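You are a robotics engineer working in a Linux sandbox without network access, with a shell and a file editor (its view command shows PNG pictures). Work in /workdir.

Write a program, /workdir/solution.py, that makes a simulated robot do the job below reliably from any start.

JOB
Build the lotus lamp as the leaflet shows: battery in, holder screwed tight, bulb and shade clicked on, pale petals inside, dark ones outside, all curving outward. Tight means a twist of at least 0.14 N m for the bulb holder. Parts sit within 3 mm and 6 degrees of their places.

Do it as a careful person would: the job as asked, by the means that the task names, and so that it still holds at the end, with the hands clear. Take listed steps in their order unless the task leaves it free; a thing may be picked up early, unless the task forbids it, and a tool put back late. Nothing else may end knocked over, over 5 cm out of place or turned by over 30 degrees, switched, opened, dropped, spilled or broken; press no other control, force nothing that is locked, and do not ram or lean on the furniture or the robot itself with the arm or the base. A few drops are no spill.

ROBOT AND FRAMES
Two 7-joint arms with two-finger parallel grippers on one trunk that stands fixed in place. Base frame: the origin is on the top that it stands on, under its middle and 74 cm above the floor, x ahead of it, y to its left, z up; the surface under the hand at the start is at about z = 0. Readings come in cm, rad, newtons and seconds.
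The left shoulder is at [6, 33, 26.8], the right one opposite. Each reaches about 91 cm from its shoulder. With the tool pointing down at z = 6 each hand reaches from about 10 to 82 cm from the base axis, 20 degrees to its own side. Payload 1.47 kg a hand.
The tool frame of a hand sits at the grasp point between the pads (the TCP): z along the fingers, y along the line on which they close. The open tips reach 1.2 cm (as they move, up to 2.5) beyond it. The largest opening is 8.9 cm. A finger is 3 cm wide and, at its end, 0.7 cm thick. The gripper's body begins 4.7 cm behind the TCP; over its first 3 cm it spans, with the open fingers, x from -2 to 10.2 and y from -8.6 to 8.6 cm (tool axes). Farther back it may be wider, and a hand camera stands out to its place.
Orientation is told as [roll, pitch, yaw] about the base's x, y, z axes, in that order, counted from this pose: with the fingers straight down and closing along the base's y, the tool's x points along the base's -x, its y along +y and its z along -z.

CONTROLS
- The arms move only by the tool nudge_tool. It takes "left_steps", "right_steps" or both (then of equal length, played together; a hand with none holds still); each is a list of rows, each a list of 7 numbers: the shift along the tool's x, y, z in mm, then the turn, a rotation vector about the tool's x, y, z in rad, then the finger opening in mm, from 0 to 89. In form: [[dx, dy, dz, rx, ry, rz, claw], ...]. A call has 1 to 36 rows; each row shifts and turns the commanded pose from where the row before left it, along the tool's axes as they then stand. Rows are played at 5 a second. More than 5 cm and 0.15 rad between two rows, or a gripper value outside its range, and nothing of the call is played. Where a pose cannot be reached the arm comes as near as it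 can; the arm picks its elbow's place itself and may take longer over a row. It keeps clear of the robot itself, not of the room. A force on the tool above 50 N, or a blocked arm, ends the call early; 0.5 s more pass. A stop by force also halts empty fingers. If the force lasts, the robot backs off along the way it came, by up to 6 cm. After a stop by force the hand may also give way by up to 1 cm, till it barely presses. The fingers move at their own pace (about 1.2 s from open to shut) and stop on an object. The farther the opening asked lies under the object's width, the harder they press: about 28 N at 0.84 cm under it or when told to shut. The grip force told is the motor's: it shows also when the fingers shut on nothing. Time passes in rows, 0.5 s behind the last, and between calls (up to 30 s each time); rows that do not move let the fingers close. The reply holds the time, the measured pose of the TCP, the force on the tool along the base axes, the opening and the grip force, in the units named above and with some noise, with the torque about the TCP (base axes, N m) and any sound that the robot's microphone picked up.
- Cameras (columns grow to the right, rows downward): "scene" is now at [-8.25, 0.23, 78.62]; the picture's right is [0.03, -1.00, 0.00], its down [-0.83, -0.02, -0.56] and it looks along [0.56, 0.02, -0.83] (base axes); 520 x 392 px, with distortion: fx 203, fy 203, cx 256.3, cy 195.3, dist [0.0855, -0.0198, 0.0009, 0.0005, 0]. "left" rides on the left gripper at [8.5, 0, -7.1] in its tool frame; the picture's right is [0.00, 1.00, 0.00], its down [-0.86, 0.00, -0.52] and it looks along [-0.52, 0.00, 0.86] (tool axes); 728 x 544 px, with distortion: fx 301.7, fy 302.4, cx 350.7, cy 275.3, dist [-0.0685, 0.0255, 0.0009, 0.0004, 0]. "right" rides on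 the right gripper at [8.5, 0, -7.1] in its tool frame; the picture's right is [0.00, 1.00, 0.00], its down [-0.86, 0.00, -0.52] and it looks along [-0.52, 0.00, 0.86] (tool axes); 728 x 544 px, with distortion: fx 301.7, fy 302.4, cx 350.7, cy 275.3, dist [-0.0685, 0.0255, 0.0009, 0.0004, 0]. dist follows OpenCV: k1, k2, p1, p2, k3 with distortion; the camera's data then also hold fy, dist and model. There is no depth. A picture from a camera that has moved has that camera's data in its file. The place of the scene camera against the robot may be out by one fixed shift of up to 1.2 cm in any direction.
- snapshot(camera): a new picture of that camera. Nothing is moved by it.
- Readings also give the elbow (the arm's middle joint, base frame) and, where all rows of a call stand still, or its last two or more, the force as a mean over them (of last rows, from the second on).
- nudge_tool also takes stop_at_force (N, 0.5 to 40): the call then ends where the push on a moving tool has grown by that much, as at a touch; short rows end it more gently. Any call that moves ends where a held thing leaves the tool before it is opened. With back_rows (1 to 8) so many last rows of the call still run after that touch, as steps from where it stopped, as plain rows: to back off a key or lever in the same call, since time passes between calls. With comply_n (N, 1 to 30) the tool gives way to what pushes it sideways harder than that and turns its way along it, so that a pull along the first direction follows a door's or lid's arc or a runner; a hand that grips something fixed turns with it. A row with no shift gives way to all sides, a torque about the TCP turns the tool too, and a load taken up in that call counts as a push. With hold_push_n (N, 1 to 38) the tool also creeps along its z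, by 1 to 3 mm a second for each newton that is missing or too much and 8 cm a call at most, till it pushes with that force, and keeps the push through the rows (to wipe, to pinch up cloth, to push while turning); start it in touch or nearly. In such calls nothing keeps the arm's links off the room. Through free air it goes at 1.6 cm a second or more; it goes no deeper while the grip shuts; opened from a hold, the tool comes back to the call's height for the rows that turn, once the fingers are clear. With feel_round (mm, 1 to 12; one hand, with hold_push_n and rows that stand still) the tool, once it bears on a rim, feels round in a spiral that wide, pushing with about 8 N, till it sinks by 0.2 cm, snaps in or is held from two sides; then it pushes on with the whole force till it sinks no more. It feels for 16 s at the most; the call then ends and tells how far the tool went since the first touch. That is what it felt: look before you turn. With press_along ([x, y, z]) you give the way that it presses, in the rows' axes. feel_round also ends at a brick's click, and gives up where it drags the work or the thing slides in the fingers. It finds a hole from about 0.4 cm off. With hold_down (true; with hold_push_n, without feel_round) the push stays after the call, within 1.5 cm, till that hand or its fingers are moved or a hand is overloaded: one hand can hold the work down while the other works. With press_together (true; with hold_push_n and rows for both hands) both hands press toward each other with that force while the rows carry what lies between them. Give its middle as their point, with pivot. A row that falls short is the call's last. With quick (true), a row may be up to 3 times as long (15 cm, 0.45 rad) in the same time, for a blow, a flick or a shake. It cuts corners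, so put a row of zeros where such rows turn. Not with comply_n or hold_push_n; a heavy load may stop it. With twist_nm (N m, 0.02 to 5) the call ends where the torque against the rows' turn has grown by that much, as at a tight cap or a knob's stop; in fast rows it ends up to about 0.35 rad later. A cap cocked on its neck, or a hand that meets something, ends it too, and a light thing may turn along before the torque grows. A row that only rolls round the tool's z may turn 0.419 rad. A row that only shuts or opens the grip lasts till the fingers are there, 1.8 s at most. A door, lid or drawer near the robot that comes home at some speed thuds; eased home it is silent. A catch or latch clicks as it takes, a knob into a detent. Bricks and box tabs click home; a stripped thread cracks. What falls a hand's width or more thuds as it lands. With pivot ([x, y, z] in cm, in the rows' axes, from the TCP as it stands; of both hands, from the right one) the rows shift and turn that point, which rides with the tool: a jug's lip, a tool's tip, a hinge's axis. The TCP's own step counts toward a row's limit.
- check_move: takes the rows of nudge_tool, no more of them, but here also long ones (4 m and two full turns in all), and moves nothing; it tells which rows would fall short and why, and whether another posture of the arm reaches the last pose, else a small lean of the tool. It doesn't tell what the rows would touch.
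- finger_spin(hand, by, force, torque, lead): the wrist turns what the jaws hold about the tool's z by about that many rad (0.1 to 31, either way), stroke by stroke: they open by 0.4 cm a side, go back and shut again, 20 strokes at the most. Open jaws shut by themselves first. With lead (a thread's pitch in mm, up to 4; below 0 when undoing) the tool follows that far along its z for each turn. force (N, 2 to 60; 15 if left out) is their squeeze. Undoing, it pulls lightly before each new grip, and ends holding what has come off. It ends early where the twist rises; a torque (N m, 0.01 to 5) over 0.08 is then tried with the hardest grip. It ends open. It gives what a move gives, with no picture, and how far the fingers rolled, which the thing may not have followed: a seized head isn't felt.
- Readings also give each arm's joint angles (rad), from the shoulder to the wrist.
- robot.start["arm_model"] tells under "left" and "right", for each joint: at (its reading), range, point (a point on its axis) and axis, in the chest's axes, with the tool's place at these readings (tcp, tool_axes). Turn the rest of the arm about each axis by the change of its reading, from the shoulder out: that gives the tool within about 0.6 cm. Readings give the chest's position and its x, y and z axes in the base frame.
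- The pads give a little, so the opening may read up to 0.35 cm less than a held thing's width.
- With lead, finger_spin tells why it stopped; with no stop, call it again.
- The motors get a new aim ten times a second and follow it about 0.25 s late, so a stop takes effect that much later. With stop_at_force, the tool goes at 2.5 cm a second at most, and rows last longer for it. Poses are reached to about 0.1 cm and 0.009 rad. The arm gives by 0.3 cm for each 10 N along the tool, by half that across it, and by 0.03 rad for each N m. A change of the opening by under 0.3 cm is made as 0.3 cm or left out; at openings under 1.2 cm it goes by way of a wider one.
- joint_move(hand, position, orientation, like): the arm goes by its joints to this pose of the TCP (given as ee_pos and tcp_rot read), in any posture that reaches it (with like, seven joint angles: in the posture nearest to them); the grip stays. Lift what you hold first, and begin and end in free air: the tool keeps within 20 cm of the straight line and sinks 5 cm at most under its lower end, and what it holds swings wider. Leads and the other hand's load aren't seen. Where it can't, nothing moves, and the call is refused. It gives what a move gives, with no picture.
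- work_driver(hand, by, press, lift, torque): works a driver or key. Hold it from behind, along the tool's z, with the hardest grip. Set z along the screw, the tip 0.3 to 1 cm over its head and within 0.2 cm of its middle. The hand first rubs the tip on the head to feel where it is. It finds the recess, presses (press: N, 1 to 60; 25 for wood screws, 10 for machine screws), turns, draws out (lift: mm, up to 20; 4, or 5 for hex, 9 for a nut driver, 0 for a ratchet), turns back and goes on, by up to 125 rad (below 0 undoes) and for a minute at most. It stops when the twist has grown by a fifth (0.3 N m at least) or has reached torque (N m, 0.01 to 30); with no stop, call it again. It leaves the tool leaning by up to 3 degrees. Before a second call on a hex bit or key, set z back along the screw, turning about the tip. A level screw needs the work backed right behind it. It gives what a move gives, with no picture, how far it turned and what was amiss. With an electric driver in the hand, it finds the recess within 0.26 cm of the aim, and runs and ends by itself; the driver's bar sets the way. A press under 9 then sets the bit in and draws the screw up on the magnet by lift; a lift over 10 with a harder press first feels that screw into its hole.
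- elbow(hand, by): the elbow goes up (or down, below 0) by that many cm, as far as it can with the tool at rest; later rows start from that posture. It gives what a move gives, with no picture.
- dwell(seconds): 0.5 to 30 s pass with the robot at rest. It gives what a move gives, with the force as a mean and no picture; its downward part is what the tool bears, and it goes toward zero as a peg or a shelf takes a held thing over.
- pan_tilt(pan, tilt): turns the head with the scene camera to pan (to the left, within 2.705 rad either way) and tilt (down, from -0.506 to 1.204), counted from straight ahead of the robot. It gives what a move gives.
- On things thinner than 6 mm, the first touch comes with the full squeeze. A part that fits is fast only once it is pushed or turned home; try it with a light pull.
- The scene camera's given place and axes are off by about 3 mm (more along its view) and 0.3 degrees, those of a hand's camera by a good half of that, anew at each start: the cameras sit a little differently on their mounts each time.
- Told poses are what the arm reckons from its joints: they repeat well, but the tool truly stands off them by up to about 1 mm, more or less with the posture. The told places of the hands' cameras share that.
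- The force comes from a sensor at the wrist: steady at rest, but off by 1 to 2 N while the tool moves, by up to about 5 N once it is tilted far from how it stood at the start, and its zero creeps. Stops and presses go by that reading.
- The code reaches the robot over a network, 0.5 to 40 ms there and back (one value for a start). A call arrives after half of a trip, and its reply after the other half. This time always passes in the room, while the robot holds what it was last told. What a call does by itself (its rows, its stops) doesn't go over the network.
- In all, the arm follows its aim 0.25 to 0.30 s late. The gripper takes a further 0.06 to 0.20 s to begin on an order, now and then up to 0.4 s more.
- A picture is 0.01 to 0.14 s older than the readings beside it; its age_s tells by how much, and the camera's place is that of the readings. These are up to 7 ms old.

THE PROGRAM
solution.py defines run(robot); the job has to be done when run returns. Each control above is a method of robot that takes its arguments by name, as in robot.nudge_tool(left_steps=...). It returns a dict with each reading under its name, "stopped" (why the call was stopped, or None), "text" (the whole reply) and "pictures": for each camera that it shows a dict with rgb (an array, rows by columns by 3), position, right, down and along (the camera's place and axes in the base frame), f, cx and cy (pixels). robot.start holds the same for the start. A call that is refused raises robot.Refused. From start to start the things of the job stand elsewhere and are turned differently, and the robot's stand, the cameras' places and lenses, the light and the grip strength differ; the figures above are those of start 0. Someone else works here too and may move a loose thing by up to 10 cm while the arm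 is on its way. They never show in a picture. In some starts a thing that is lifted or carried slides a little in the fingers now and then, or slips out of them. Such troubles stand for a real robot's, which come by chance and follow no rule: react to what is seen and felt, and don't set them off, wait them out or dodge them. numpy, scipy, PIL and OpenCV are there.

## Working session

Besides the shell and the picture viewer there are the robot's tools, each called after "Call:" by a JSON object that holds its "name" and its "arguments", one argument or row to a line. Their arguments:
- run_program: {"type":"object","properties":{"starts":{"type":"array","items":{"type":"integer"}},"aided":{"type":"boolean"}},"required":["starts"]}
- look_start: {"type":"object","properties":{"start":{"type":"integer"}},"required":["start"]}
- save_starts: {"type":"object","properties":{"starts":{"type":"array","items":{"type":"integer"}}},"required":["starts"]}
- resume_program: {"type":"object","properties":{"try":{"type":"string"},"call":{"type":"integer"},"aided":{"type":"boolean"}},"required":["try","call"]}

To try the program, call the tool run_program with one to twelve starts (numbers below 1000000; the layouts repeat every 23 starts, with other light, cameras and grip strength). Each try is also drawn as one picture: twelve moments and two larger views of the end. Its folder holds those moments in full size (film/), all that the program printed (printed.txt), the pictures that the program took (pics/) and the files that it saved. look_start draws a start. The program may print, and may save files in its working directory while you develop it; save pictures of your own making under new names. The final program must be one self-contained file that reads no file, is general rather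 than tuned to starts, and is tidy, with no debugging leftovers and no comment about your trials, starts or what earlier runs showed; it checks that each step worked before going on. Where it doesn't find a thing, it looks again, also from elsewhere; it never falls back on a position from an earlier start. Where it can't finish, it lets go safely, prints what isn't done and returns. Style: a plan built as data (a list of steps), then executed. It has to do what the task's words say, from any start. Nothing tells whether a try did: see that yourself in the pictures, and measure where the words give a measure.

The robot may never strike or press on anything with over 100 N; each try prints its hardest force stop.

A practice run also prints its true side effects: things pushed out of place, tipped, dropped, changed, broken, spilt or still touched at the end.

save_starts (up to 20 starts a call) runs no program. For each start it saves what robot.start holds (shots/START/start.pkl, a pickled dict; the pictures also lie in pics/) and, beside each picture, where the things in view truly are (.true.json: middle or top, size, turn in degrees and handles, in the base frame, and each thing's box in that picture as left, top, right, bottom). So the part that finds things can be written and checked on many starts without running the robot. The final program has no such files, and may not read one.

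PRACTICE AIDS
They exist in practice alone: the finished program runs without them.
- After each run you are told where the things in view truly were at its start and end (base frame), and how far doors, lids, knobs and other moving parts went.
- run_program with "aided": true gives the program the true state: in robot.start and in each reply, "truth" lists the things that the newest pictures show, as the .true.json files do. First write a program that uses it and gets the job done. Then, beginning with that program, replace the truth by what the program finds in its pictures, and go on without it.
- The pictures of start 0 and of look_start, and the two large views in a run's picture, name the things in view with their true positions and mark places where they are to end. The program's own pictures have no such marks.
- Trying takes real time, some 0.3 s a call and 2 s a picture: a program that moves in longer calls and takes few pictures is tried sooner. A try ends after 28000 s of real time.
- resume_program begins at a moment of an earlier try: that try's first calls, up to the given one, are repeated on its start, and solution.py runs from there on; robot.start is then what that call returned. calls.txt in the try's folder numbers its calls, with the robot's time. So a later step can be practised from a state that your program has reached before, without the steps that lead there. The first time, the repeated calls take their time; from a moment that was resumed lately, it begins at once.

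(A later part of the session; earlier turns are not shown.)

```bash
cd /workdir && cat src/00_head.py src/30_views.py src/40_kinds.py src/45_find.py
```

```text
"""Builds the lotus lamp with two arms, from parts that lie scattered over the board.

Lengths are in cm, angles in rad, and a pose is a 4 x 4 matrix in the base frame.
"""
import copy
import functools
import itertools
from dataclasses import dataclass

import cv2
import numpy as np
from scipy import ndimage
from scipy.spatial import cKDTree
from scipy.spatial.distance import cdist
from scipy.spatial.transform import Rotation

cv2.setNumThreads(1)

# ---------------------------------------------------------------------------- geometry

EX, EY, EZ = np.eye(3)
FINGERS_DOWN = np.diag([-1.0, 1.0, -1.0])


class Trouble(Exception):
    """An attempt failed; the step may be tried afresh."""


class Changed(Trouble):
    """Things near a spot are not as they were believed to be."""

    def __init__(self, message, spot):
        super().__init__(message)
        self.spot = spot


class Refusal(Trouble):
    """The robot has refused a call."""


class Awkward(Trouble):
    """A part is held in a way that is of no use."""


class Misfit(Trouble):
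    """A part doesn't go into its place."""


class Missing(Trouble):
    """None of the known parts will do."""


def unit(v):
    v = np.asarray(v, float)
    return v / np.maximum(np.linalg.norm(v, axis=-1, keepdims=True), 1e-9)


def spin(vector):
    return Rotation.from_rotvec(vector).as_matrix()


def unspin(matrix):
    return Rotation.from_matrix(matrix).as_rotvec()


def frame(axes=np.eye(3), origin=(0, 0, 0)):
    pose = np.eye(4)
    pose[:3, :3], pose[:3, 3] = axes, origin
    return pose


def shift(x=0.0, y=0.0, z=0.0):
    return frame(origin=(x, y, z))


def turn(axis, angle):
    return frame(spin(np.asarray(axis, float) * angle))


def inverse(pose):
    return frame(pose[:3, :3].T, -pose[:3, :3].T @ pose[:3, 3])


def carry(pose, points):
    return np.asarray(points) @ pose[:3, :3].T + pose[:3, 3]


def aim(z, x, origin=(0, 0, 0)):
    """The pose with this z axis whose x axis lies nearest to x."""
    z = unit(z)
    y = unit(np.cross(z, x))
    return frame(np.c_[np.cross(y, z), y, z], origin)


def heading(angle):
    return np.array([np.cos(angle), np.sin(angle), 0.0])


def tool_pose(origin, roll=0.0, pitch=0.0, yaw=0.0):
    return frame(Rotation.from_euler('xyz', [roll, pitch, yaw]).as_matrix() @ FINGERS_DOWN, origin)


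def apart(a, b):
    """Distance and angle between two poses."""
    return np.linalg.norm(a[:3, 3] - b[:3, 3]), np.linalg.norm(unspin(a[:3, :3].T @ b[:3, :3]))


def angle_between(a, b):
    return np.arccos(np.clip(unit(a) @ unit(b), -1, 1))


def blend(a, b, share):
    axes = a[:3, :3] @ spin(share * unspin(a[:3, :3].T @ b[:3, :3]))
    return frame(axes, a[:3, 3] + share * (b[:3, 3] - a[:3, 3]))


# ---------------------------------------------------------------------------- pictures

WOOD = np.float32([-0.13, 0.43, 5.0])
SHADOW = 1.2


class View:
    """A picture of a hand camera, with the pose that it was taken from."""

    def __init__(self, picture, offset=np.zeros(3), mount=np.eye(4)):
        axes = np.array([picture['right'], picture['down'], picture['along']], float).T
        self.told = frame(spin(unspin(axes)), picture['position'] + offset)
        self.pose = self.told @ mount
        self.rgb, self.tint = picture['rgb'], np.zeros(3, np.float32)
        self.lens = np.array([[picture['f'], 0, picture['cx']], [0, picture['fy'], picture['cy']], [0, 0, 1]])
        self.dist = np.array(picture['dist'], float)
        self.framed = np.zeros(self.rgb.shape[:2], np.uint8)
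        self.framed[5:495, 5:-5] = 1          # the gripper's body fills the rows below
        self.free, self.hands, self.slack, self.shadow = self.framed.copy(), [], 0.06, 0.0

    place = property(lambda self: self.pose[:3, 3])

    def project(self, points):
        local = (points - self.place) @ self.pose[:3, :3]
        depth = np.maximum(local[..., 2], 0.1)
        x, y = np.clip(local[..., 0] / depth, -2, 2), np.clip(local[..., 1] / depth, -2, 2)
        k1, k2, p1, p2, k3 = self.dist
        r = x * x + y * y
        grow = 1 + r * (k1 + r * (k2 + r * k3)) + 2 * (p1 * y + p2 * x)
        return np.stack([self.lens[0, 0] * (x * grow + p2 * r) + self.lens[0, 2],
                         self.lens[1, 1] * (y * grow + p1 * r) + self.lens[1, 2]], -1)

    def rays(self, pixels):
        flat = cv2.undistortPoints(np.array(pixels, float).reshape(-1, 1, 2), self.lens, self.dist)[:, 0]
        return unit(np.c_[flat, np.ones(len(flat))] @ self.pose[:3, :3].T)

    def at_height(self, pixels, z):
        rays = self.rays(pixels)
        return self.place + rays * ((z - self.place[2]) / np.minimum(rays[:, 2], -0.05))[:, None]

    def colours(self, pixels=None):
        """Purpleness, warmth and lightness at the pixels, or everywhere."""
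        rgb = self.rgb if pixels is None else sample(self.rgb, pixels)
        mix = np.float32([[1, 1, 1 / 3], [-2, 0, 1 / 3], [1, -1, 1 / 3]])
        return np.log(rgb + np.float32(8)) @ mix - self.tint

    def balance(self, board):
        """Takes out the picture's exposure and colour cast, judged by these points on the wooden board."""
        pixels = self.project(board)
        self.tint = np.zeros(3, np.float32)
        colours = self.colours(pixels)
        wood = (sample(self.free, pixels) > 0) & (np.abs(colours - WOOD) < (0.2, 0.22, 0.9)).all(1)
        nearest = np.argsort(np.linalg.norm(board[wood] - self.place, axis=1))[:500]
        if len(nearest) > 40:
            self.tint = np.median(colours[wood][nearest], 0) - WOOD

    def sees(self, points):
        """Whether the points are in the picture, with no hand before them."""
        seen = sample(self.framed, self.project(points)) > 0
        for boxes, pose in self.hands:
            eye, spots = carry(inverse(pose), self.place), carry(inverse(pose), points)
            cuts = (boxes + [[-0.12], [0.12]] - eye) / (spots - eye + 1e-9)[:, None, None]
            seen &= (np.maximum(cuts.min(2).max(-1), 0) > np.minimum(cuts.max(2).min(-1), 1)).all(1)
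        return seen

    def add_hand(self, pose, width, own):
        boxes = hand_boxes(width)[:10 if own else None]
        self.hands.append((boxes, pose))
        for corners in carry(pose, box_corners(boxes)):
            if ((corners - self.place) @ self.pose[:3, 2]).min() > 1:
                cv2.fillConvexPoly(self.free, cv2.convexHull(self.project(corners).astype(np.int32)), 0)

    def behind(self, things):
        """The same picture without what these things hide."""
        view, mask = copy.copy(self), np.zeros_like(self.free)
        for thing in things:
            if ((thing.points - self.place) @ self.pose[:3, 2]).min() > 1:
                mask |= paint(self, thing.kind.shape, thing.pose)[0]
        mask = cv2.dilate(mask, np.ones((3, 3))) == 0
        view.free, view.framed = self.free * mask, self.framed * mask
        return view

    def within(self, pose, slack):
        """The same picture, placed in the frame of a hand whose pose is known to within the slack.

        What that hand holds may lie in the shadow of its fingers.
        """
        view = copy.copy(self)
        view.pose, view.slack, view.shadow = inverse(pose) @ self.pose, slack, SHADOW
        view.hands = [(boxes, inverse(pose) @ hand) for boxes, hand in self.hands]
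        return view


def sample(image, pixels):
    """The image's values at these places; zero outside of it."""
    if not pixels.size:
        return np.zeros(pixels.shape[:-1] + image.shape[2:], image.dtype)
    grid = pixels.astype(np.float32).reshape(-1, pixels.shape[-2], 2)
    return cv2.remap(image, grid, None, cv2.INTER_LINEAR).reshape(pixels.shape[:-1] + image.shape[2:])


def paint(view, shape, pose):
    """A picture of the shape's materials (numbered from 1), and which of its faces are turned to the camera."""
    to_camera = carry(inverse(pose), view.place) - shape.centres
    front = np.sum(to_camera * shape.normals, 1) > 0
    corners = np.round(view.project(carry(pose, shape.points)) * 8).astype(np.int32)[shape.faces]
    image = np.zeros(view.free.shape, np.uint8)
    for face in np.flatnonzero(front)[np.argsort(-np.sum(to_camera[front] ** 2, 1))]:
        cv2.fillConvexPoly(image, corners[face], int(shape.materials[face]) + 1, 8, 3)
    return image, front


def outline(view, shape, pose):
    """The shape's visible edges: points, their pixels, their outward normals in the picture, and the material inside."""
    image, front = paint(view, shape, pose)
    one, two = shape.sides.T
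    rim = front[one] != front[two]
    seam = front[one] & front[two] & (shape.materials[one] != shape.materials[two])
    marks = np.flatnonzero(rim | seam)
    one, two = one[marks], two[marks]
    inner = np.where(front[one] & (~front[two] | (shape.materials[one] < shape.materials[two])), one, two)
    outward = np.where(rim[marks, None], shape.normals[one] + shape.normals[two],
                       shape.centres[one + two - inner] - shape.centres[inner])
    spots = shape.marks[marks]
    pixels, ahead, out = view.project(carry(pose, [spots, spots + 0.1 * shape.runs[marks], spots + 0.05 * outward]))
    normals = unit(ahead - pixels) @ [[0, 1], [-1, 0]]
    normals *= np.sign(np.sum(normals * (out - pixels), 1, keepdims=True))
    material = shape.materials[inner]
    within, without = sample(image, np.round([pixels - 1.2 * normals, pixels + 2 * normals]))
    keep = (within == material + 1) & (without != material + 1) & view.sees(carry(pose, spots))
    return spots[keep], pixels[keep], normals[keep], material[keep]


def find_edges(view, pixels, normals, material, reach):
    """Where along each normal the material ends, in pixels, and how clear that edge is.

    With no material it looks for the end of a yellow gleam.
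    """
    steps = np.arange(-reach - 3, reach + 3.1, 0.5)
    line = pixels[:, None] + steps[:, None] * normals[:, None]
    rgb = ndimage.gaussian_filter1d(sample(view.rgb, line).astype(np.float32), 1.2 if material is None else 2, 1)
    change = (rgb[:, 4:-6] - rgb[:, 6:-4]) / (rgb[:, 5:-5].mean(-1, keepdims=True) + 40)
    if material is None:
        contrast = np.maximum(change @ np.float32([0.5, 0.5, -0.5]), 0)
        clarity = np.sqrt(contrast)
    else:
        grey, colours = change.mean(-1), view.colours(line)
        like, lit = (likeness(colours + np.float32([0, 0, light]), material[:, None]) for light in (0, view.shadow))
        contrast = np.sqrt(0.5 * grey ** 2 + 4 * ((change - grey[..., None]) ** 2).sum(-1))
        clarity = np.sqrt(contrast) * (0.15 + np.maximum(like, lit)[:, :-10]) * (1 - 0.6 * like[:, 10:])
    peak = (contrast[:, 1:-1] >= contrast[:, :-2]) & (contrast[:, 1:-1] >= contrast[:, 2:])
    steps, clarity = steps[6:-6], clarity[:, 1:-1] * peak
    rows, best = np.arange(len(pixels)), np.argmax(clarity * np.exp(-0.5 * (steps / reach) ** 2), 1)
    before, at, after = (contrast[rows, best + k] for k in range(3))
    fine = np.clip(0.25 * (before - after) / np.minimum(before - 2 * at + after, -1e-6), -0.5, 0.5)
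    return steps[best] + fine, np.minimum(clarity[rows, best] / 0.3, 1)


def twist(change):
    return frame(spin(change[3:]), change[:3])


NUDGES = np.array([twist(0.01 * row) for row in np.eye(7, 6, -1)])


def refine(shape, pose, views, reaches=(7, 5, 3, 2, 2), play=(1.5, 0.4), edges=outline):
    """Moves the shape until its outline lies on the edges in the views.

    play is how far its place and its turn may be off. Returns the pose and the share of the outline that was found.
    """
    centre, count = shift(*shape.middle), 6 + 2 * len(views)
    slack = [view.slack * view.lens[0, 0] / np.linalg.norm(carry(pose, shape.middle) - view.place) for view in views]
    stiffness = 1 / np.r_[np.repeat(play, 6 // len(play)), np.repeat(slack, 2)] ** 2
    total, support = np.zeros(count), 0.0
    for reach in reaches:
        slopes, offsets, clarities = [], [], []
        for i, view in enumerate(views):
            spots, pixels, normals, material = edges(view, shape, pose)
            if len(spots):
                moved = pose @ centre @ NUDGES @ inverse(centre)
                moved = view.project(spots @ moved[:, :3, :3].transpose(0, 2, 1) + moved[:, None, :3, 3])
                own = slice(6 + 2 * i, 8 + 2 * i)
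                slope = np.zeros((len(spots), count))
                slope[:, :6], slope[:, own] = 100 * np.sum((moved[1:] - moved[0]) * normals, -1).T, normals
                offset, clarity = find_edges(view, pixels + total[own], normals, material, reach)
                slopes.append(slope)
                offsets.append(offset)
                clarities.append(clarity)
        if sum(map(len, offsets)) < 15:
            return pose, 0.0
        slope, offset, clarity = map(np.concatenate, (slopes, offsets, clarities))
        change = np.zeros(count)
        for scale in np.geomspace(reach, reach / 3.5, 5):
            weight = 0.3 * clarity ** 2 / (1 + ((offset - slope @ change) / scale) ** 2) ** 2
            change = np.linalg.solve((slope.T * weight) @ slope + np.diag(stiffness),
                                     slope.T @ (weight * offset) - stiffness * total)
        pose, total = pose @ centre @ twist(change[:6]) @ inverse(centre), total + change
        support = np.mean(clarity / (1 + (offset - slope @ change) ** 2))
    return pose, float(support)


# ---------------------------------------------------------------------------- parts and grasps

@dataclass(eq=False)
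class Kind:
    """A kind of part and the ways to hold it."""
    name: str
    shape: Shape
    squeeze: float            # how far under the part's width the fingers are sent
    tips: np.ndarray          # where the fingertips are in the end grasp, the one that the part is fitted with
    width: float              # the part's width there
    sides: list               # other grasps: middle of the pads, closing axis (None: any), width, merit

    is_petal = property(lambda self: isinstance(self.shape, Petal))
    count = property(lambda self: 8 if self.is_petal else 1)

    def end_grasps(self, lean=0.0):
        """Tool poses in the part's frame. On a petal the tool may lean in the plane of the blade."""
        centre = self.tips @ shift(z=-1.5)
        return [centre @ turn(EY, lean) @ turn(EZ, roll) @ shift(z=1.5 - tip_reach(self.width))
                for roll in np.arange(0, 6.2, np.pi if self.is_petal else np.pi / 6)]


def round_kind(name, shape, squeeze, tips, width, sides):
    sides = [(z * EZ, None, across, merit) for z, across, merit in sides] + [(shape.middle, EZ, 2 * shape.middle[2], -0.8)]
    return Kind(name, shape, squeeze, aim(-EZ, EX, tips * EZ), width, sides)


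def petal_kind(name, shape):
    pinch, tip = (shape.section(share)[:3, 3] for share in (0.66, 1))
    sides = [(z * EZ, EX, 1.6, merit) for z, merit in ((0.4, 0.25), (-0.1, 0.1), (-0.6, -0.3))] + [(0.4 * EZ, EY, 0.8, 0.0)]
    sides += [(shape.section(share)[:3, 3], EX, 2 * shape.half_width, merit)
              for share, merit in ((0.22, -0.3), (0.33, 0.0), (0.43, 0.0), (0.6, -0.2))]
< truncated lines 350-530 >
...    bright = likeness(colours, 'steel') * np.clip(6 * light - 0.3, 0, 1)
        layers = [likeness(colours, name) for name in NAMES] + [vein, bright, np.ones_like(vein)]
        layers = [np.uint8(255 * layer * view.free) for layer in layers]
        return [np.dstack(layers[i:i + 4]) for i in range(0, len(layers), 4)]

    def score(self, pattern, axes, origins):
        """How well the pattern fits, for turns and places that broadcast against each other."""
        offsets = (axes @ pattern.points.T).swapaxes(-1, -2)
        index = np.float32((origins - self.low) / self.CELL + 0.5)[..., None, :] + np.float32(offsets / self.CELL)
        index = np.clip(index.astype(np.int32), 0, self.size - 1)
        return self.cells[index[..., 0], index[..., 1], index[..., 2], pattern.channels] @ pattern.weights / 255


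class Pattern:
    """What a kind of part looks like in a volume when it rests in a certain way.

    Each group is a channel, a weight and points in the part's frame.
    """

    def __init__(self, kind, axes, centre, groups, tilts):
        self.kind, self.rest, self.tilts = kind, frame(axes) @ shift(*-centre), tilts
        self.points = carry(self.rest, np.concatenate([points for *_, points in groups]))
        self.channels = np.concatenate([[CHANNELS.index(name)] * len(points) for name, _, points in groups])
        self.weights = np.float32(np.concatenate([[weight / len(points)] * len(points) for _, weight, points in groups]))
        self.height = -carry(self.rest, kind.shape.points)[:, 2].min()
        self.yaws = np.arange(0, 6.28, 0.175) if any(tilts) else np.zeros(1)

    def seeds(self, volume, count):
        """The best distinct poses on a coarse grid."""
        key = ndimage.maximum_filter(volume.cells[..., self.channels[0]].max(2), 5 - 4 * self.kind.is_petal)
        spots = 2 * volume.CELL * np.argwhere(key[::2, ::2] > 90) + volume.low[:2]
        if not len(spots):
            return []
        origins = np.concatenate([np.c_[spots, np.full(len(spots), self.height + z)] for z in (0.2, 0.9, 1.7, 2.6)])
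        turns = spin(self.yaws[:, None] * EZ)
        scores = np.array([volume.score(self, axes, origins) for axes in turns])
        poses = []
        while len(poses) < count and scores.max() > 0.3:
            i, j = np.unravel_index(scores.argmax(), scores.shape)
            poses.append(frame(turns[i], origins[j]))
            near = np.linalg.norm((origins - origins[j])[:, :2], axis=1) < 2.2
            scores[np.ix_(np.cos(self.yaws - self.yaws[i]) > 0.8, near)] = 0
        return poses

    def climb(self, volume, pose, chance):
        """Improves a seed by drawing poses about it and moving toward the best of them."""
        spread = np.array([0.35, 0.35, 0.5, *self.tilts, 0.09 * any(self.tilts)])
        mean, sigma = np.zeros(6), spread
        for _ in range(9):
            draws = mean + sigma * chance.standard_normal((160, 6))
            scores = volume.score(self, pose[:3, :3] @ spin(draws[:, 3:]), pose[:3, 3] + draws[:, :3])
            best = np.argsort(-scores)[:20]
            mean, sigma = draws[best].mean(0), 0.45 * sigma + 0.6 * draws[best].std(0)
        pose = frame(pose[:3, :3] @ spin(mean[3:]), pose[:3, 3] + mean[:3])
        return Thing(self.kind, pose @ self.rest, float(scores[best].mean()))


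def petal_patterns(kind):
    shape = kind.shape

    def blade(shares, across, beyond=0.0):
        widths = shape.half_width * np.interp(shares, shape.STATIONS, shape.WIDTHS)
        return [shape.section(share)[:3, 3] + x * (width + beyond) * EX for share, width in zip(shares, widths) for x in across]

    sides = blade(np.linspace(0.06, 0.9, 11), (-0.8, 0.8)) + blade(np.linspace(0.15, 0.75, 5), (-0.5, 0.5))
    groups = [(shape.material, 0.7, sides + blade([0.96], [0])),
              (shape.material, -0.45, blade(np.linspace(0.06, 1, 11), (-1, 1), 0.4) + blade([1.06], [0])),
              ('vein', 0.5, blade(np.linspace(0.4, 0.8, 9), [0])), ('vein', -0.3, sides[22:]),
              ('tab', 0.4, lattice((-0.5, 0.5, 2), (0, 0, 1), (0.3, 2.1, 4))),
              ('tab', -0.25, np.r_[lattice((-1.25, 1.25, 2), (0, 0, 1), (0.2, 1.8, 3)), [(0, 0, -0.5)]])]
    chord = shape.section(1)[:3, 3]
    return [Pattern(kind, spin(np.pi / 2 * EY) @ aim(chord, side * EY)[:3, :3].T, shape.section(0.45)[:3, 3], groups, (0.2, 0.1))
            for side in (-1, 1)]


def round_patterns(kind, key):
    """Patterns of a round part that lies, stands or stands on its head; key is its most telling material."""
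    shape, patterns = kind.shape, []
    for tilt in (np.pi / 2,) if shape is BULB else (np.pi / 2, 0, np.pi):
        axes = spin(tilt * EY)
        up = shape.normals @ axes[2]
        rim = (np.abs(up) < 0.25) & (np.linalg.norm(shape.normals, axis=1) > 0.5)
        groups = []
        for name in [key] + [name for name in NAMES if name != key]:
            faces, weight = (shape.materials == NAMES.index(name)) & (up > -0.05), 0.8 if name == key else 0.4
            if faces.any():
                channel = 'bright' if name == 'white' else name
                groups.append((channel, weight, shape.centres[faces] - 0.1 * shape.normals[faces]))
                groups.append((channel, -0.7 * weight, (shape.centres + 0.7 * shape.normals)[rim]))
        patterns.append(Pattern(kind, axes, shape.middle, groups, (0, 0.06 * np.sin(tilt).round())))
    return patterns


PATTERNS = (petal_patterns(PALE_KIND) + petal_patterns(DARK_KIND) + round_patterns(BATTERY_KIND, 'blue')
            + round_patterns(HOLDER_KIND, 'black') + round_patterns(BULB_KIND, 'flame') + round_patterns(SHADE_KIND, 'white'))


def best_views(views, thing, count=4):
    """The nearest views that show the thing."""
    points = thing.points[::5]
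    shown = [np.mean(sample(view.free, view.project(points))) for view in views]
    order = np.argsort([np.linalg.norm(view.place - thing.middle) / (share + 1e-3) for view, share in zip(views, shown)])
    return [views[i] for i in order if shown[i] > 0.3][:count]


def filled(thing, views):
    """The share of the thing that the views show, and how much of that has its materials' colours."""
    fits, area = [np.zeros(5)], 1
    for view in views:
        image = paint(view, thing.kind.shape, thing.pose)[0][::2, ::2]
        rows, columns = np.nonzero(image * view.free[::2, ::2])
        fits.append(likeness(view.colours(2.0 * np.c_[columns, rows]), image[rows, columns] - 1))
        area += np.count_nonzero(image)
    fits = np.concatenate(fits)
    return len(fits) / area, float(fits.mean())


def settle(thing, views, reaches=(7, 5, 3, 2, 2), play=(1.5, 0.4)):
    """The thing, moved onto its outline in the views."""
    place, tilt, roll = play[0], play[1], play[1]
    if not thing.kind.is_petal:
        tilt, roll = 0.02 if abs(thing.pose[2, 2]) > 0.98 else tilt, 0.01
    return Thing(thing.kind, *refine(thing.kind.shape, thing.pose, views, reaches, (place, place, place, tilt, tilt, roll)))


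def fit_in_hand(thing, views, play):
    """The thing, moved onto its outline in views that are placed in the tool frame.

    Round parts stay midway between the pads, and all but the bulging bulb stay parallel to them.
    """
    shape, pose, (place, tilt) = thing.kind.shape, thing.pose, play
    play = (place, place, place, tilt, tilt, tilt)
    if not thing.kind.is_petal:
        rocks = shape is BULB
        along = pose[:3, 2] * (1, rocks, 1)
        pose = aim(along, np.cross(EY, along), thing.middle * (1, 0, 1)) @ shift(*-shape.middle)
        play = (place, 0.02, place, tilt if rocks else 0.005, tilt, 0.005)
    fits = [Thing(thing.kind, *refine(shape, pose, views, (12, 8, 5, 3, 2, 2) if place > 0.2 else (4, 3, 2), play))]
    pads, across = shift(z=1.6), pose[:3, 0] * np.sign(pose[1, 0])
    if thing.kind.is_petal and 0.7 < across[1] < 0.99:
        squared = pads @ frame(spin(np.cross(across, EY))) @ inverse(pads) @ pose
        fits.append(Thing(thing.kind, *refine(shape, squared, views, (12, 8, 5, 3, 2, 2), play)))
    best = foremost(fits, 0.03)
    if best.support < 0.5 and place > 0.2:
        slips = [pads @ turn(EY, angle) @ inverse(pads) for angle in (-0.5, -0.3, -0.15, 0.15, 0.3, 0.5)]
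        slips += [shift(x, 0, z) for x, z in ((0.9, 0), (-0.9, 0), (0, 0.9), (0, -0.9))]
        slid = [Thing(thing.kind, *refine(shape, slip @ pose, views, (14, 8, 5, 3, 2, 2), play)) for slip in slips]
        best = foremost([best] + slid, 0.1)
    return best


def overlap(a, b):
    """The share of a that lies under or over b, and by how much b is higher there."""
    ours, theirs = a.points, b.points
    gap, nearest = cKDTree(theirs[:, :2]).query(ours[:, :2], distance_upper_bound=0.4)
    near = np.isfinite(gap)
    return near.mean(), np.mean(theirs[nearest[near], 2] - ours[near, 2]) if near.any() else 0.0


def covering(thing, others):
    """The things that lie on this one."""
    pairs = [(other, *overlap(thing, other)) for other in others
             if other is not thing and np.linalg.norm((other.middle - thing.middle)[:2]) < 13]
    return [other for other, share, rise in pairs if share > 0.02 and 0 < rise < 4]


def standing_petals(views, board):
    """The petals that stand in the stands."""
    found = []
    for stand, kind, angle in itertools.product(STANDS, (PALE_KIND, DARK_KIND), (0, np.pi)):
        thing = Thing(kind, board @ stand @ turn(EZ, angle) @ shift(z=-1.95))
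        near = best_views(views, thing, 5)
        if len(near) > 1 and filled(thing, near)[1] > 0.62:
            fit = settle(thing, near, (5, 3, 2, 2), (0.2, 0.06))
            if fit.support > 0.42 and filled(fit, near)[1] > 0.7:
                found.append(fit)
    return found


def plausible(thing, board):
    """Whether the thing rests above the table and before the leaflet."""
    points = carry(inverse(board), thing.points)
    x, y, z = points.T
    in_leaflet = (x + 15.2 + 0.577 * z < -0.8) & (np.abs(y) < 21)
    return (z - np.minimum(floor_height(points), 0)).min() > -0.7 and not in_leaflet.any()


def alike(a, b):
    """Whether two things are guesses at the same part."""
    parallel = not a.kind.is_petal or abs(a.pose[:3, 2] @ b.pose[:3, 2]) > 0.7
    return a.kind is b.kind and parallel and np.linalg.norm(a.middle - b.middle) < 2


def turned_over(thing):
    """The pose that the thing is easily mistaken for: a petal on its other face, a round part end for end."""
    shape = thing.kind.shape
    centre, axis = (shape.skin.mean(0), shape.section(1)[:3, 3] - 0.8 * EZ) if thing.kind.is_petal else (shape.middle, EX)
    return Thing(thing.kind, thing.pose @ shift(*centre) @ turn(unit(axis), np.pi) @ shift(*-centre), thing.support)


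def print_upright(view, pose):
    """How clearly the "3.7 V" on a battery in this pose reads upright; below zero if it stands on its head."""
    angle, z = np.meshgrid(np.radians(np.arange(0, 480, 2)), np.linspace(2.5, 0.9, 30))
    outward = np.stack([np.cos(angle), np.sin(angle), 0 * angle], -1)
    band = carry(pose, 1.52 * outward + z[..., None] * EZ)
    shown = np.sum(unit(view.place - band) * (outward @ pose[:3, :3].T), -1) > 0.3
    shown &= view.sees(band.reshape(-1, 3)).reshape(shown.shape)
    red = np.log(sample(view.rgb, view.project(band))[..., 0] + np.float32(15))
    ink = shown * np.clip(2 * (red - cv2.morphologyEx(red, cv2.MORPH_OPEN, np.ones((7, 7)))) - 0.2, 0, 1)
    ink = np.maximum(ink - np.median(ink, 0), 0)
    strokes = [[(2, 2), (6, 1), (10, 3), (9, 7), (5, 8), (10, 10), (10, 13), (6, 15), (2, 14)], [(15, 14), (15, 15)],
               [(20, 1), (30, 1), (24, 15)], [(36, 1), (42, 15), (48, 1)]]
    text = cv2.polylines(np.zeros((17, 51), np.float32), [np.int32(stroke) for stroke in strokes], False, 1, 2)
    up, down = (cv2.matchTemplate(ink, turned_text, cv2.TM_CCORR).max() for turned_text in (text, text[::-1, ::-1].copy()))
    return (up - down) / text.sum()


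def strongest(things):
    return max(things, key=lambda thing: thing.support)


def foremost(fits, margin):
    """The first of the fits, unless another is better by the margin."""
    return strongest(fits) if strongest(fits).support > fits[0].support + margin else fits[0]


def confirm(guesses, views, board):
    """The best fit from these guesses at one part; None if the views don't bear it out."""
    near = best_views(views, guesses[0])
    share, fill = filled(guesses[0], near)
    if len(near) < 2 or share < 0.25 or fill < 0.4:
        return None
    fits = [settle(guess, near) for guess in guesses]
    doubtful = [strongest(fits)] if guesses[0].kind.is_petal else [fit for fit in fits if abs(fit.pose[2, 2]) < 0.5]
    fits += [settle(turned_over(fit), near, (12, 8, 5, 3, 2, 2)) for fit in doubtful]
    fit = settle(strongest(fits), near, (5, 3, 2))
    good = fit.support > (0.42 if fit.kind.is_petal else 0.3) and filled(fit, near)[1] > (0.58 if fit.kind.is_petal else 0.5)
    if fit.kind is BATTERY_KIND and fit.pose[2, 2] < -0.9:
        fit = turned_over(fit)
    return fit if good and plausible(fit, board) else None


def guess(kind, volume, least):
    """Poses in which the volume looks like a part of this kind, best first."""
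    chance = np.random.default_rng(0)
    guesses = [pattern.climb(volume, seed, chance) for pattern in PATTERNS if pattern.kind is kind
               for seed in pattern.seeds(volume, 12 if kind.is_petal else 5)]
    return sorted((thing for thing in guesses if thing.support > least), key=lambda thing: -thing.support)


def detect(views, board, corners, wanted, fitted, known):
    """The loose parts that the views show between two corners, up to the number wanted of each kind.

    The known parts are tried as guesses too. Petals that others cover are found in a second round.
    """
    views = [view.behind([thing for thing in fitted if thing.kind.shape not in (BATTERY, HOLDER)]) for view in views]
    found = standing_petals(views, board)
    views = [view.behind(found) for view in views]
    for least in (0.9, 0.3):
        kinds = [kind for kind in KINDS[::-1] if sum(thing.kind is kind for thing in found) < wanted[kind]]
        volume = kinds and Volume(views, *corners)
        for kind in kinds:
            guesses = guess(kind, volume, least if kind.is_petal else 0.3) + [thing for thing in known if thing.kind is kind]
            guesses, fits = [thing for thing in guesses if plausible(thing, board)], []
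            while guesses:
                rivals = [thing for thing in guesses if alike(thing, guesses[0])]
                guesses = [thing for thing in guesses if thing not in rivals]
                fit = confirm([thing for i, thing in enumerate(rivals) if i < 3 or thing in known], views, board)
                if fit and kind.is_petal:
                    views = [view.behind([fit]) for view in views]
                fits += [fit] if fit else []
            found += fits if kind.is_petal or not fits else [strongest(fits)]
    return found
```

```bash
cd /workdir && sed -n 25,173p src/40_kinds.py; sed -n 1,45p src/45_find.py
```

```text
    return Kind(name, shape, squeeze, aim(-EZ, EX, tips * EZ), width, sides)


def petal_kind(name, shape):
    pinch, tip = (shape.section(share)[:3, 3] for share in (0.66, 1))
    sides = [(z * EZ, EX, 1.6, merit) for z, merit in ((0.4, 0.25), (-0.1, 0.1), (-0.6, -0.3))] + [(0.4 * EZ, EY, 0.8, 0.0)]
    sides += [(shape.section(share)[:3, 3], EX, 2 * shape.half_width, merit)
              for share, merit in ((0.22, -0.3), (0.33, 0.0), (0.43, 0.0), (0.6, -0.2))]
    sides += [(shape.section(share)[:3, 3], shape.section(share)[:3, 1], 0.55, 0.1) for share in (0.2, 0.4)]
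    return Kind(name, shape, 0.42, aim(pinch - tip, EX, pinch), 0.55, sides)


BATTERY_KIND = round_kind('battery', BATTERY, 0.7, 1.9, 3.0, [(0.0, 3.0, 0), (1.7, 3.0, -0.6)])
HOLDER_KIND = round_kind('holder', HOLDER, 0.8, 1.6, 4.8, [(-0.2, 4.8, 0), (1.5, 4.8, -0.6)])
BULB_KIND = round_kind('bulb', BULB, 0.5, 1.9, 2.0, [(0.05, 1.6, 0), (2.6, 2.0, -0.6), (3.8, 2.0, -0.6)])
SHADE_KIND = round_kind('shade', SHADE, 0.6, 4.0, 4.5, [(z, 4.5, -0.6 * (z > 2)) for z in (0.4, 1.2, 1.9, 3.2, 4.3, 5.4)])
PALE_KIND, DARK_KIND = petal_kind('pale petal', PALE), petal_kind('dark petal', DARK)
KINDS = [BATTERY_KIND, HOLDER_KIND, BULB_KIND, SHADE_KIND, PALE_KIND, DARK_KIND]


@dataclass(eq=False)
class Thing:
    """A part, where it was last seen, and how well the pictures bore that out."""
    kind: Kind
    pose: np.ndarray
    support: float = 1.0

    points = property(lambda self: carry(self.pose, self.kind.shape.skin))
    middle = property(lambda self: carry(self.pose, self.kind.shape.middle))


@dataclass(eq=False)
class Grasp:
    """A tool pose on a part, and the part's pose in the tool frame there."""
    pose: np.ndarray
    hold: np.ndarray
    width: float
    by_end: bool
    opening: float = 0.0
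    merit: float = 0.0


@functools.lru_cache(None)
def hand_points(width):
    return np.concatenate([lattice(*[(a, b, int((b - a) / (0.6 if high[2] > -2 else 1.5)) + 2) for a, b in zip(low, high)])
                           for low, high in hand_boxes(width)])


def second_grasps(kind, grasp):
    """The end grasps that stay clear of a hand which has this grasp on the part, across its length."""
    points = hand_points(round(grasp.width, 1))
    points = points[np.linalg.norm(points - (grasp.hold @ kind.tips)[:3, 3], axis=1) < 12]
    boxes = np.r_[hand_boxes(kind.width), hand_boxes(kind.width + 1.6)]
    ends = kind.end_grasps() if abs(grasp.hold[1, 2]) < 0.8 else []
    return (end for end in ends if box_gaps(boxes, carry(inverse(grasp.hold @ end), points)).min() > 0.1)


@functools.lru_cache(500)
def leads_on(kind, grasp):
    """Whether a part in this grasp can be fitted, at once or by the other hand."""
    return grasp.by_end or next(second_grasps(kind, grasp), None) is not None


def headroom(tips, width, opening, floor):
    """How far the fingertips, in this frame, are above the floor on their way from the opening to the width."""
    corners = carry(tips, [(x, side * y / 2, 0) for x in (-1.4, 0, 1.4) for side in (-1, 1) for y in (width, opening + 1.4)])
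    return (corners[:, 2] - floor(corners)).min()


TILTS = (0, 0.3, -0.3, 0.6, -0.6)


def closings(pose, axis):
    """Lines on which the fingers may close about a part, each with its cost."""
    if axis is None:
        across = unit(np.cross(pose[:3, 2], EZ))
        return [(spin(angle * pose[:3, 2]) @ across, 0.0) for angle in (0, 0.4, -0.4)]
    exact = pose[:3, :3] @ axis
    level = unit(exact * (1, 1, 0))
    lines = [(exact, 0.0)] + [(unit(exact + share * (level - exact)), 0.7 * share * abs(exact[2]))
                              for share in (0.25, 0.5, 1) if 0.08 / share < abs(exact[2]) < 0.6 / share]
    return lines + [(spin(yaw * EZ) @ lines[-1][0], lines[-1][1] + 0.35) for yaw in (0.25, -0.25)]


def grasp_poses(thing, floor):
    """Ways to take the thing as it lies, whatever is around it: the fingertips' frame, the width, and the merit."""
    kind, pose = thing.kind, thing.pose
    upright = pose[2, 2] > (0.8 if kind.is_petal else 0.95)
    if upright:
        for lean in (0, 0.35, -0.35) if kind.is_petal else (0,):
            ends = kind.end_grasps(lean)
            for end in ends[:len(ends) // 2]:
                yield pose @ end @ shift(z=tip_reach(kind.width)), kind.width, 1.0 - abs(lean), True
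        if not kind.is_petal:
            return
    if pose[2, 2] < -0.95 and not kind.is_petal:
        for roll in np.arange(0, 3, np.pi / 6):
            yield pose @ turn(EZ, roll) @ shift(z=1.3), kind.width, 1.0, False
        return
    edges = carry(pose, kind.shape.marks)
    for spot, axis, usual, merit in kind.sides:
        for (closing, cost), tilt in itertools.product(closings(pose, axis), (0.85, -0.85) if upright else TILTS):
            along = spin(tilt * closing) @ unit(closing[2] * closing - EZ)
            if along[2] > -0.62:
                continue
            axes = aim(along, np.cross(closing, along), carry(pose, spot))
            local = carry(inverse(axes), edges)
            beyond = np.maximum(np.abs(local[:, 0]), local[:, 2]) - 1.5
            local, widest = local[beyond < 0], np.ptp(local[beyond < 0.35, 1])
            low, high = local[:, 1].min(), local[:, 1].max()
            if not -0.6 < high - low - usual < 0.4 or widest > high - low + 0.25:
                continue
            contact = max(local[np.abs(local[:, 1] - y) < 0.1, 2].mean() for y in (low, high))
            tips = axes @ shift(0, (low + high) / 2, contact)
            deepest = min(1.2, (headroom(tips, high - low, high - low + 1.1, floor) - 0.1) / -along[2])
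            for bite in [bite for bite, need in ((deepest, 0.15), (0.4, 0.65)) if deepest > need]:
                yield (tips @ shift(z=bite), high - low,
                       merit - cost + min(bite, 0.8, 3 * bite - 0.7) - 1.2 * (1 + along[2]) - 0.15 * abs(tilt), False)


def rank_grasps(thing, obstacles, floor):
    """The grasps that have room, best first."""
    own, grasps = thing.points, []
    near = obstacles[np.linalg.norm(obstacles - thing.middle, axis=1) < 22]
    for tips, width, merit, by_end in grasp_poses(thing, floor):
        pose = tips @ shift(z=-tip_reach(width))
        shut, back = hand_boxes(width), inverse(pose)
        if not by_end and box_gaps(shut, carry(back, own)).min() < -0.12:
            continue
        local = carry(back, near)
        local = local[(local[:, 2] < 3.3) & (np.abs(local[:, 1]) < width / 2 + 2.8 + 4 * (local[:, 2] < -1.2))
                      & (np.abs(local[:, 0]) < np.where(local[:, 2] < -3.9, 11.2, 2.3))]
        for flip in (np.eye(4), turn(EZ, np.pi)):
            gaps = []
            for margin in (0.7, 0.4):
                wide = hand_boxes(width + 2 * margin)
                swept = np.stack([np.minimum(shut[:, 0], wide[:, 0]), np.maximum(shut[:, 1], wide[:, 1])], 1)
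                swept[:, 0, 2] = -40
                gaps.append((min(margin, box_gaps(swept, carry(flip, local)).min(initial=9)), margin))
                if gaps[-1][0] > 0.4:
                    break
            gap, margin = max(gaps)
            if gap > 0:
                hold = flip @ back @ thing.pose
                in_sight = 0.1 * np.clip(carry(hold, thing.kind.shape.middle)[0], -1, 1)
                grasps.append(Grasp(pose @ flip, hold, width, by_end, width + 2 * margin, merit + 1.6 * gap + in_sight))
    return sorted(grasps, key=lambda grasp: -grasp.merit)


# ---------------------------------------------------------------------------- finding parts

CHANNELS = NAMES + ['vein', 'bright']


class Volume:
    """For each small cell of a block of space, how much it looks like each material in the views."""

    CELL = 0.34

    def __init__(self, views, low, high):
        self.low, self.size = np.r_[low, 0], np.r_[np.ceil(np.subtract(high, low) / self.CELL), 23].astype(int)
        total = np.zeros((*self.size, len(CHANNELS) + 1), np.float32)
        for view in views:
            maps = self.maps(view)
            first, last = (np.clip((view.place[:2] + span - low) / self.CELL, 0, self.size[:2]).astype(int)
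                           for span in (-27, 27))
            if (last > first).all():
                cells = np.stack(np.mgrid[first[0]:last[0], first[1]:last[1], :1], -1)[:, :, 0] * self.CELL + self.low
                weight = np.float32(np.linalg.norm(cells - view.place, axis=-1, keepdims=True) / 30) ** -4
                for k in range(self.size[2]):
                    pixels = view.project(cells + k * self.CELL * EZ)
                    values = np.concatenate([sample(part, pixels) for part in maps], -1)
                    total[first[0]:last[0], first[1]:last[1], k] += weight * values
        self.cover = total[:, :, 6, -1] / 255
        self.cells = np.zeros((*self.size, len(CHANNELS)), np.uint8)
        for k in range(self.size[2]):
            self.cells[:, :, k] = 255 * total[:, :, k, :-1] / np.maximum(total[:, :, k, -1:], 60)

    @staticmethod
    def maps(view):
        """The view's likeness to each channel, and where it is free, in stacks of at most four."""
        colours = view.colours()
        purple = cv2.GaussianBlur(colours[..., 0], (0, 0), 0.8)
        size = int(1.4 * view.lens[0, 0] / max(view.place[2], 12)) | 1
        filled = cv2.morphologyEx(purple, cv2.MORPH_CLOSE, cv2.getStructuringElement(cv2.MORPH_ELLIPSE, (size, size)))
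        vein = np.clip(2.5 * (filled - purple) / np.maximum(filled, 0.3) - 0.15, 0, 1) * (filled > 0.35) * (purple > -0.05)
        light = cv2.GaussianBlur(colours[..., 2], (0, 0), 1.5)
        light -= cv2.morphologyEx(light, cv2.MORPH_OPEN, np.ones((4 * size + 1,) * 2))
        bright = likeness(colours, 'steel') * np.clip(6 * light - 0.3, 0, 1)
        layers = [likeness(colours, name) for name in NAMES] + [vein, bright, np.ones_like(vein)]
        layers = [np.uint8(255 * layer * view.free) for layer in layers]
        return [np.dstack(layers[i:i + 4]) for i in range(0, len(layers), 4)]

    def score(self, pattern, axes, origins):
```

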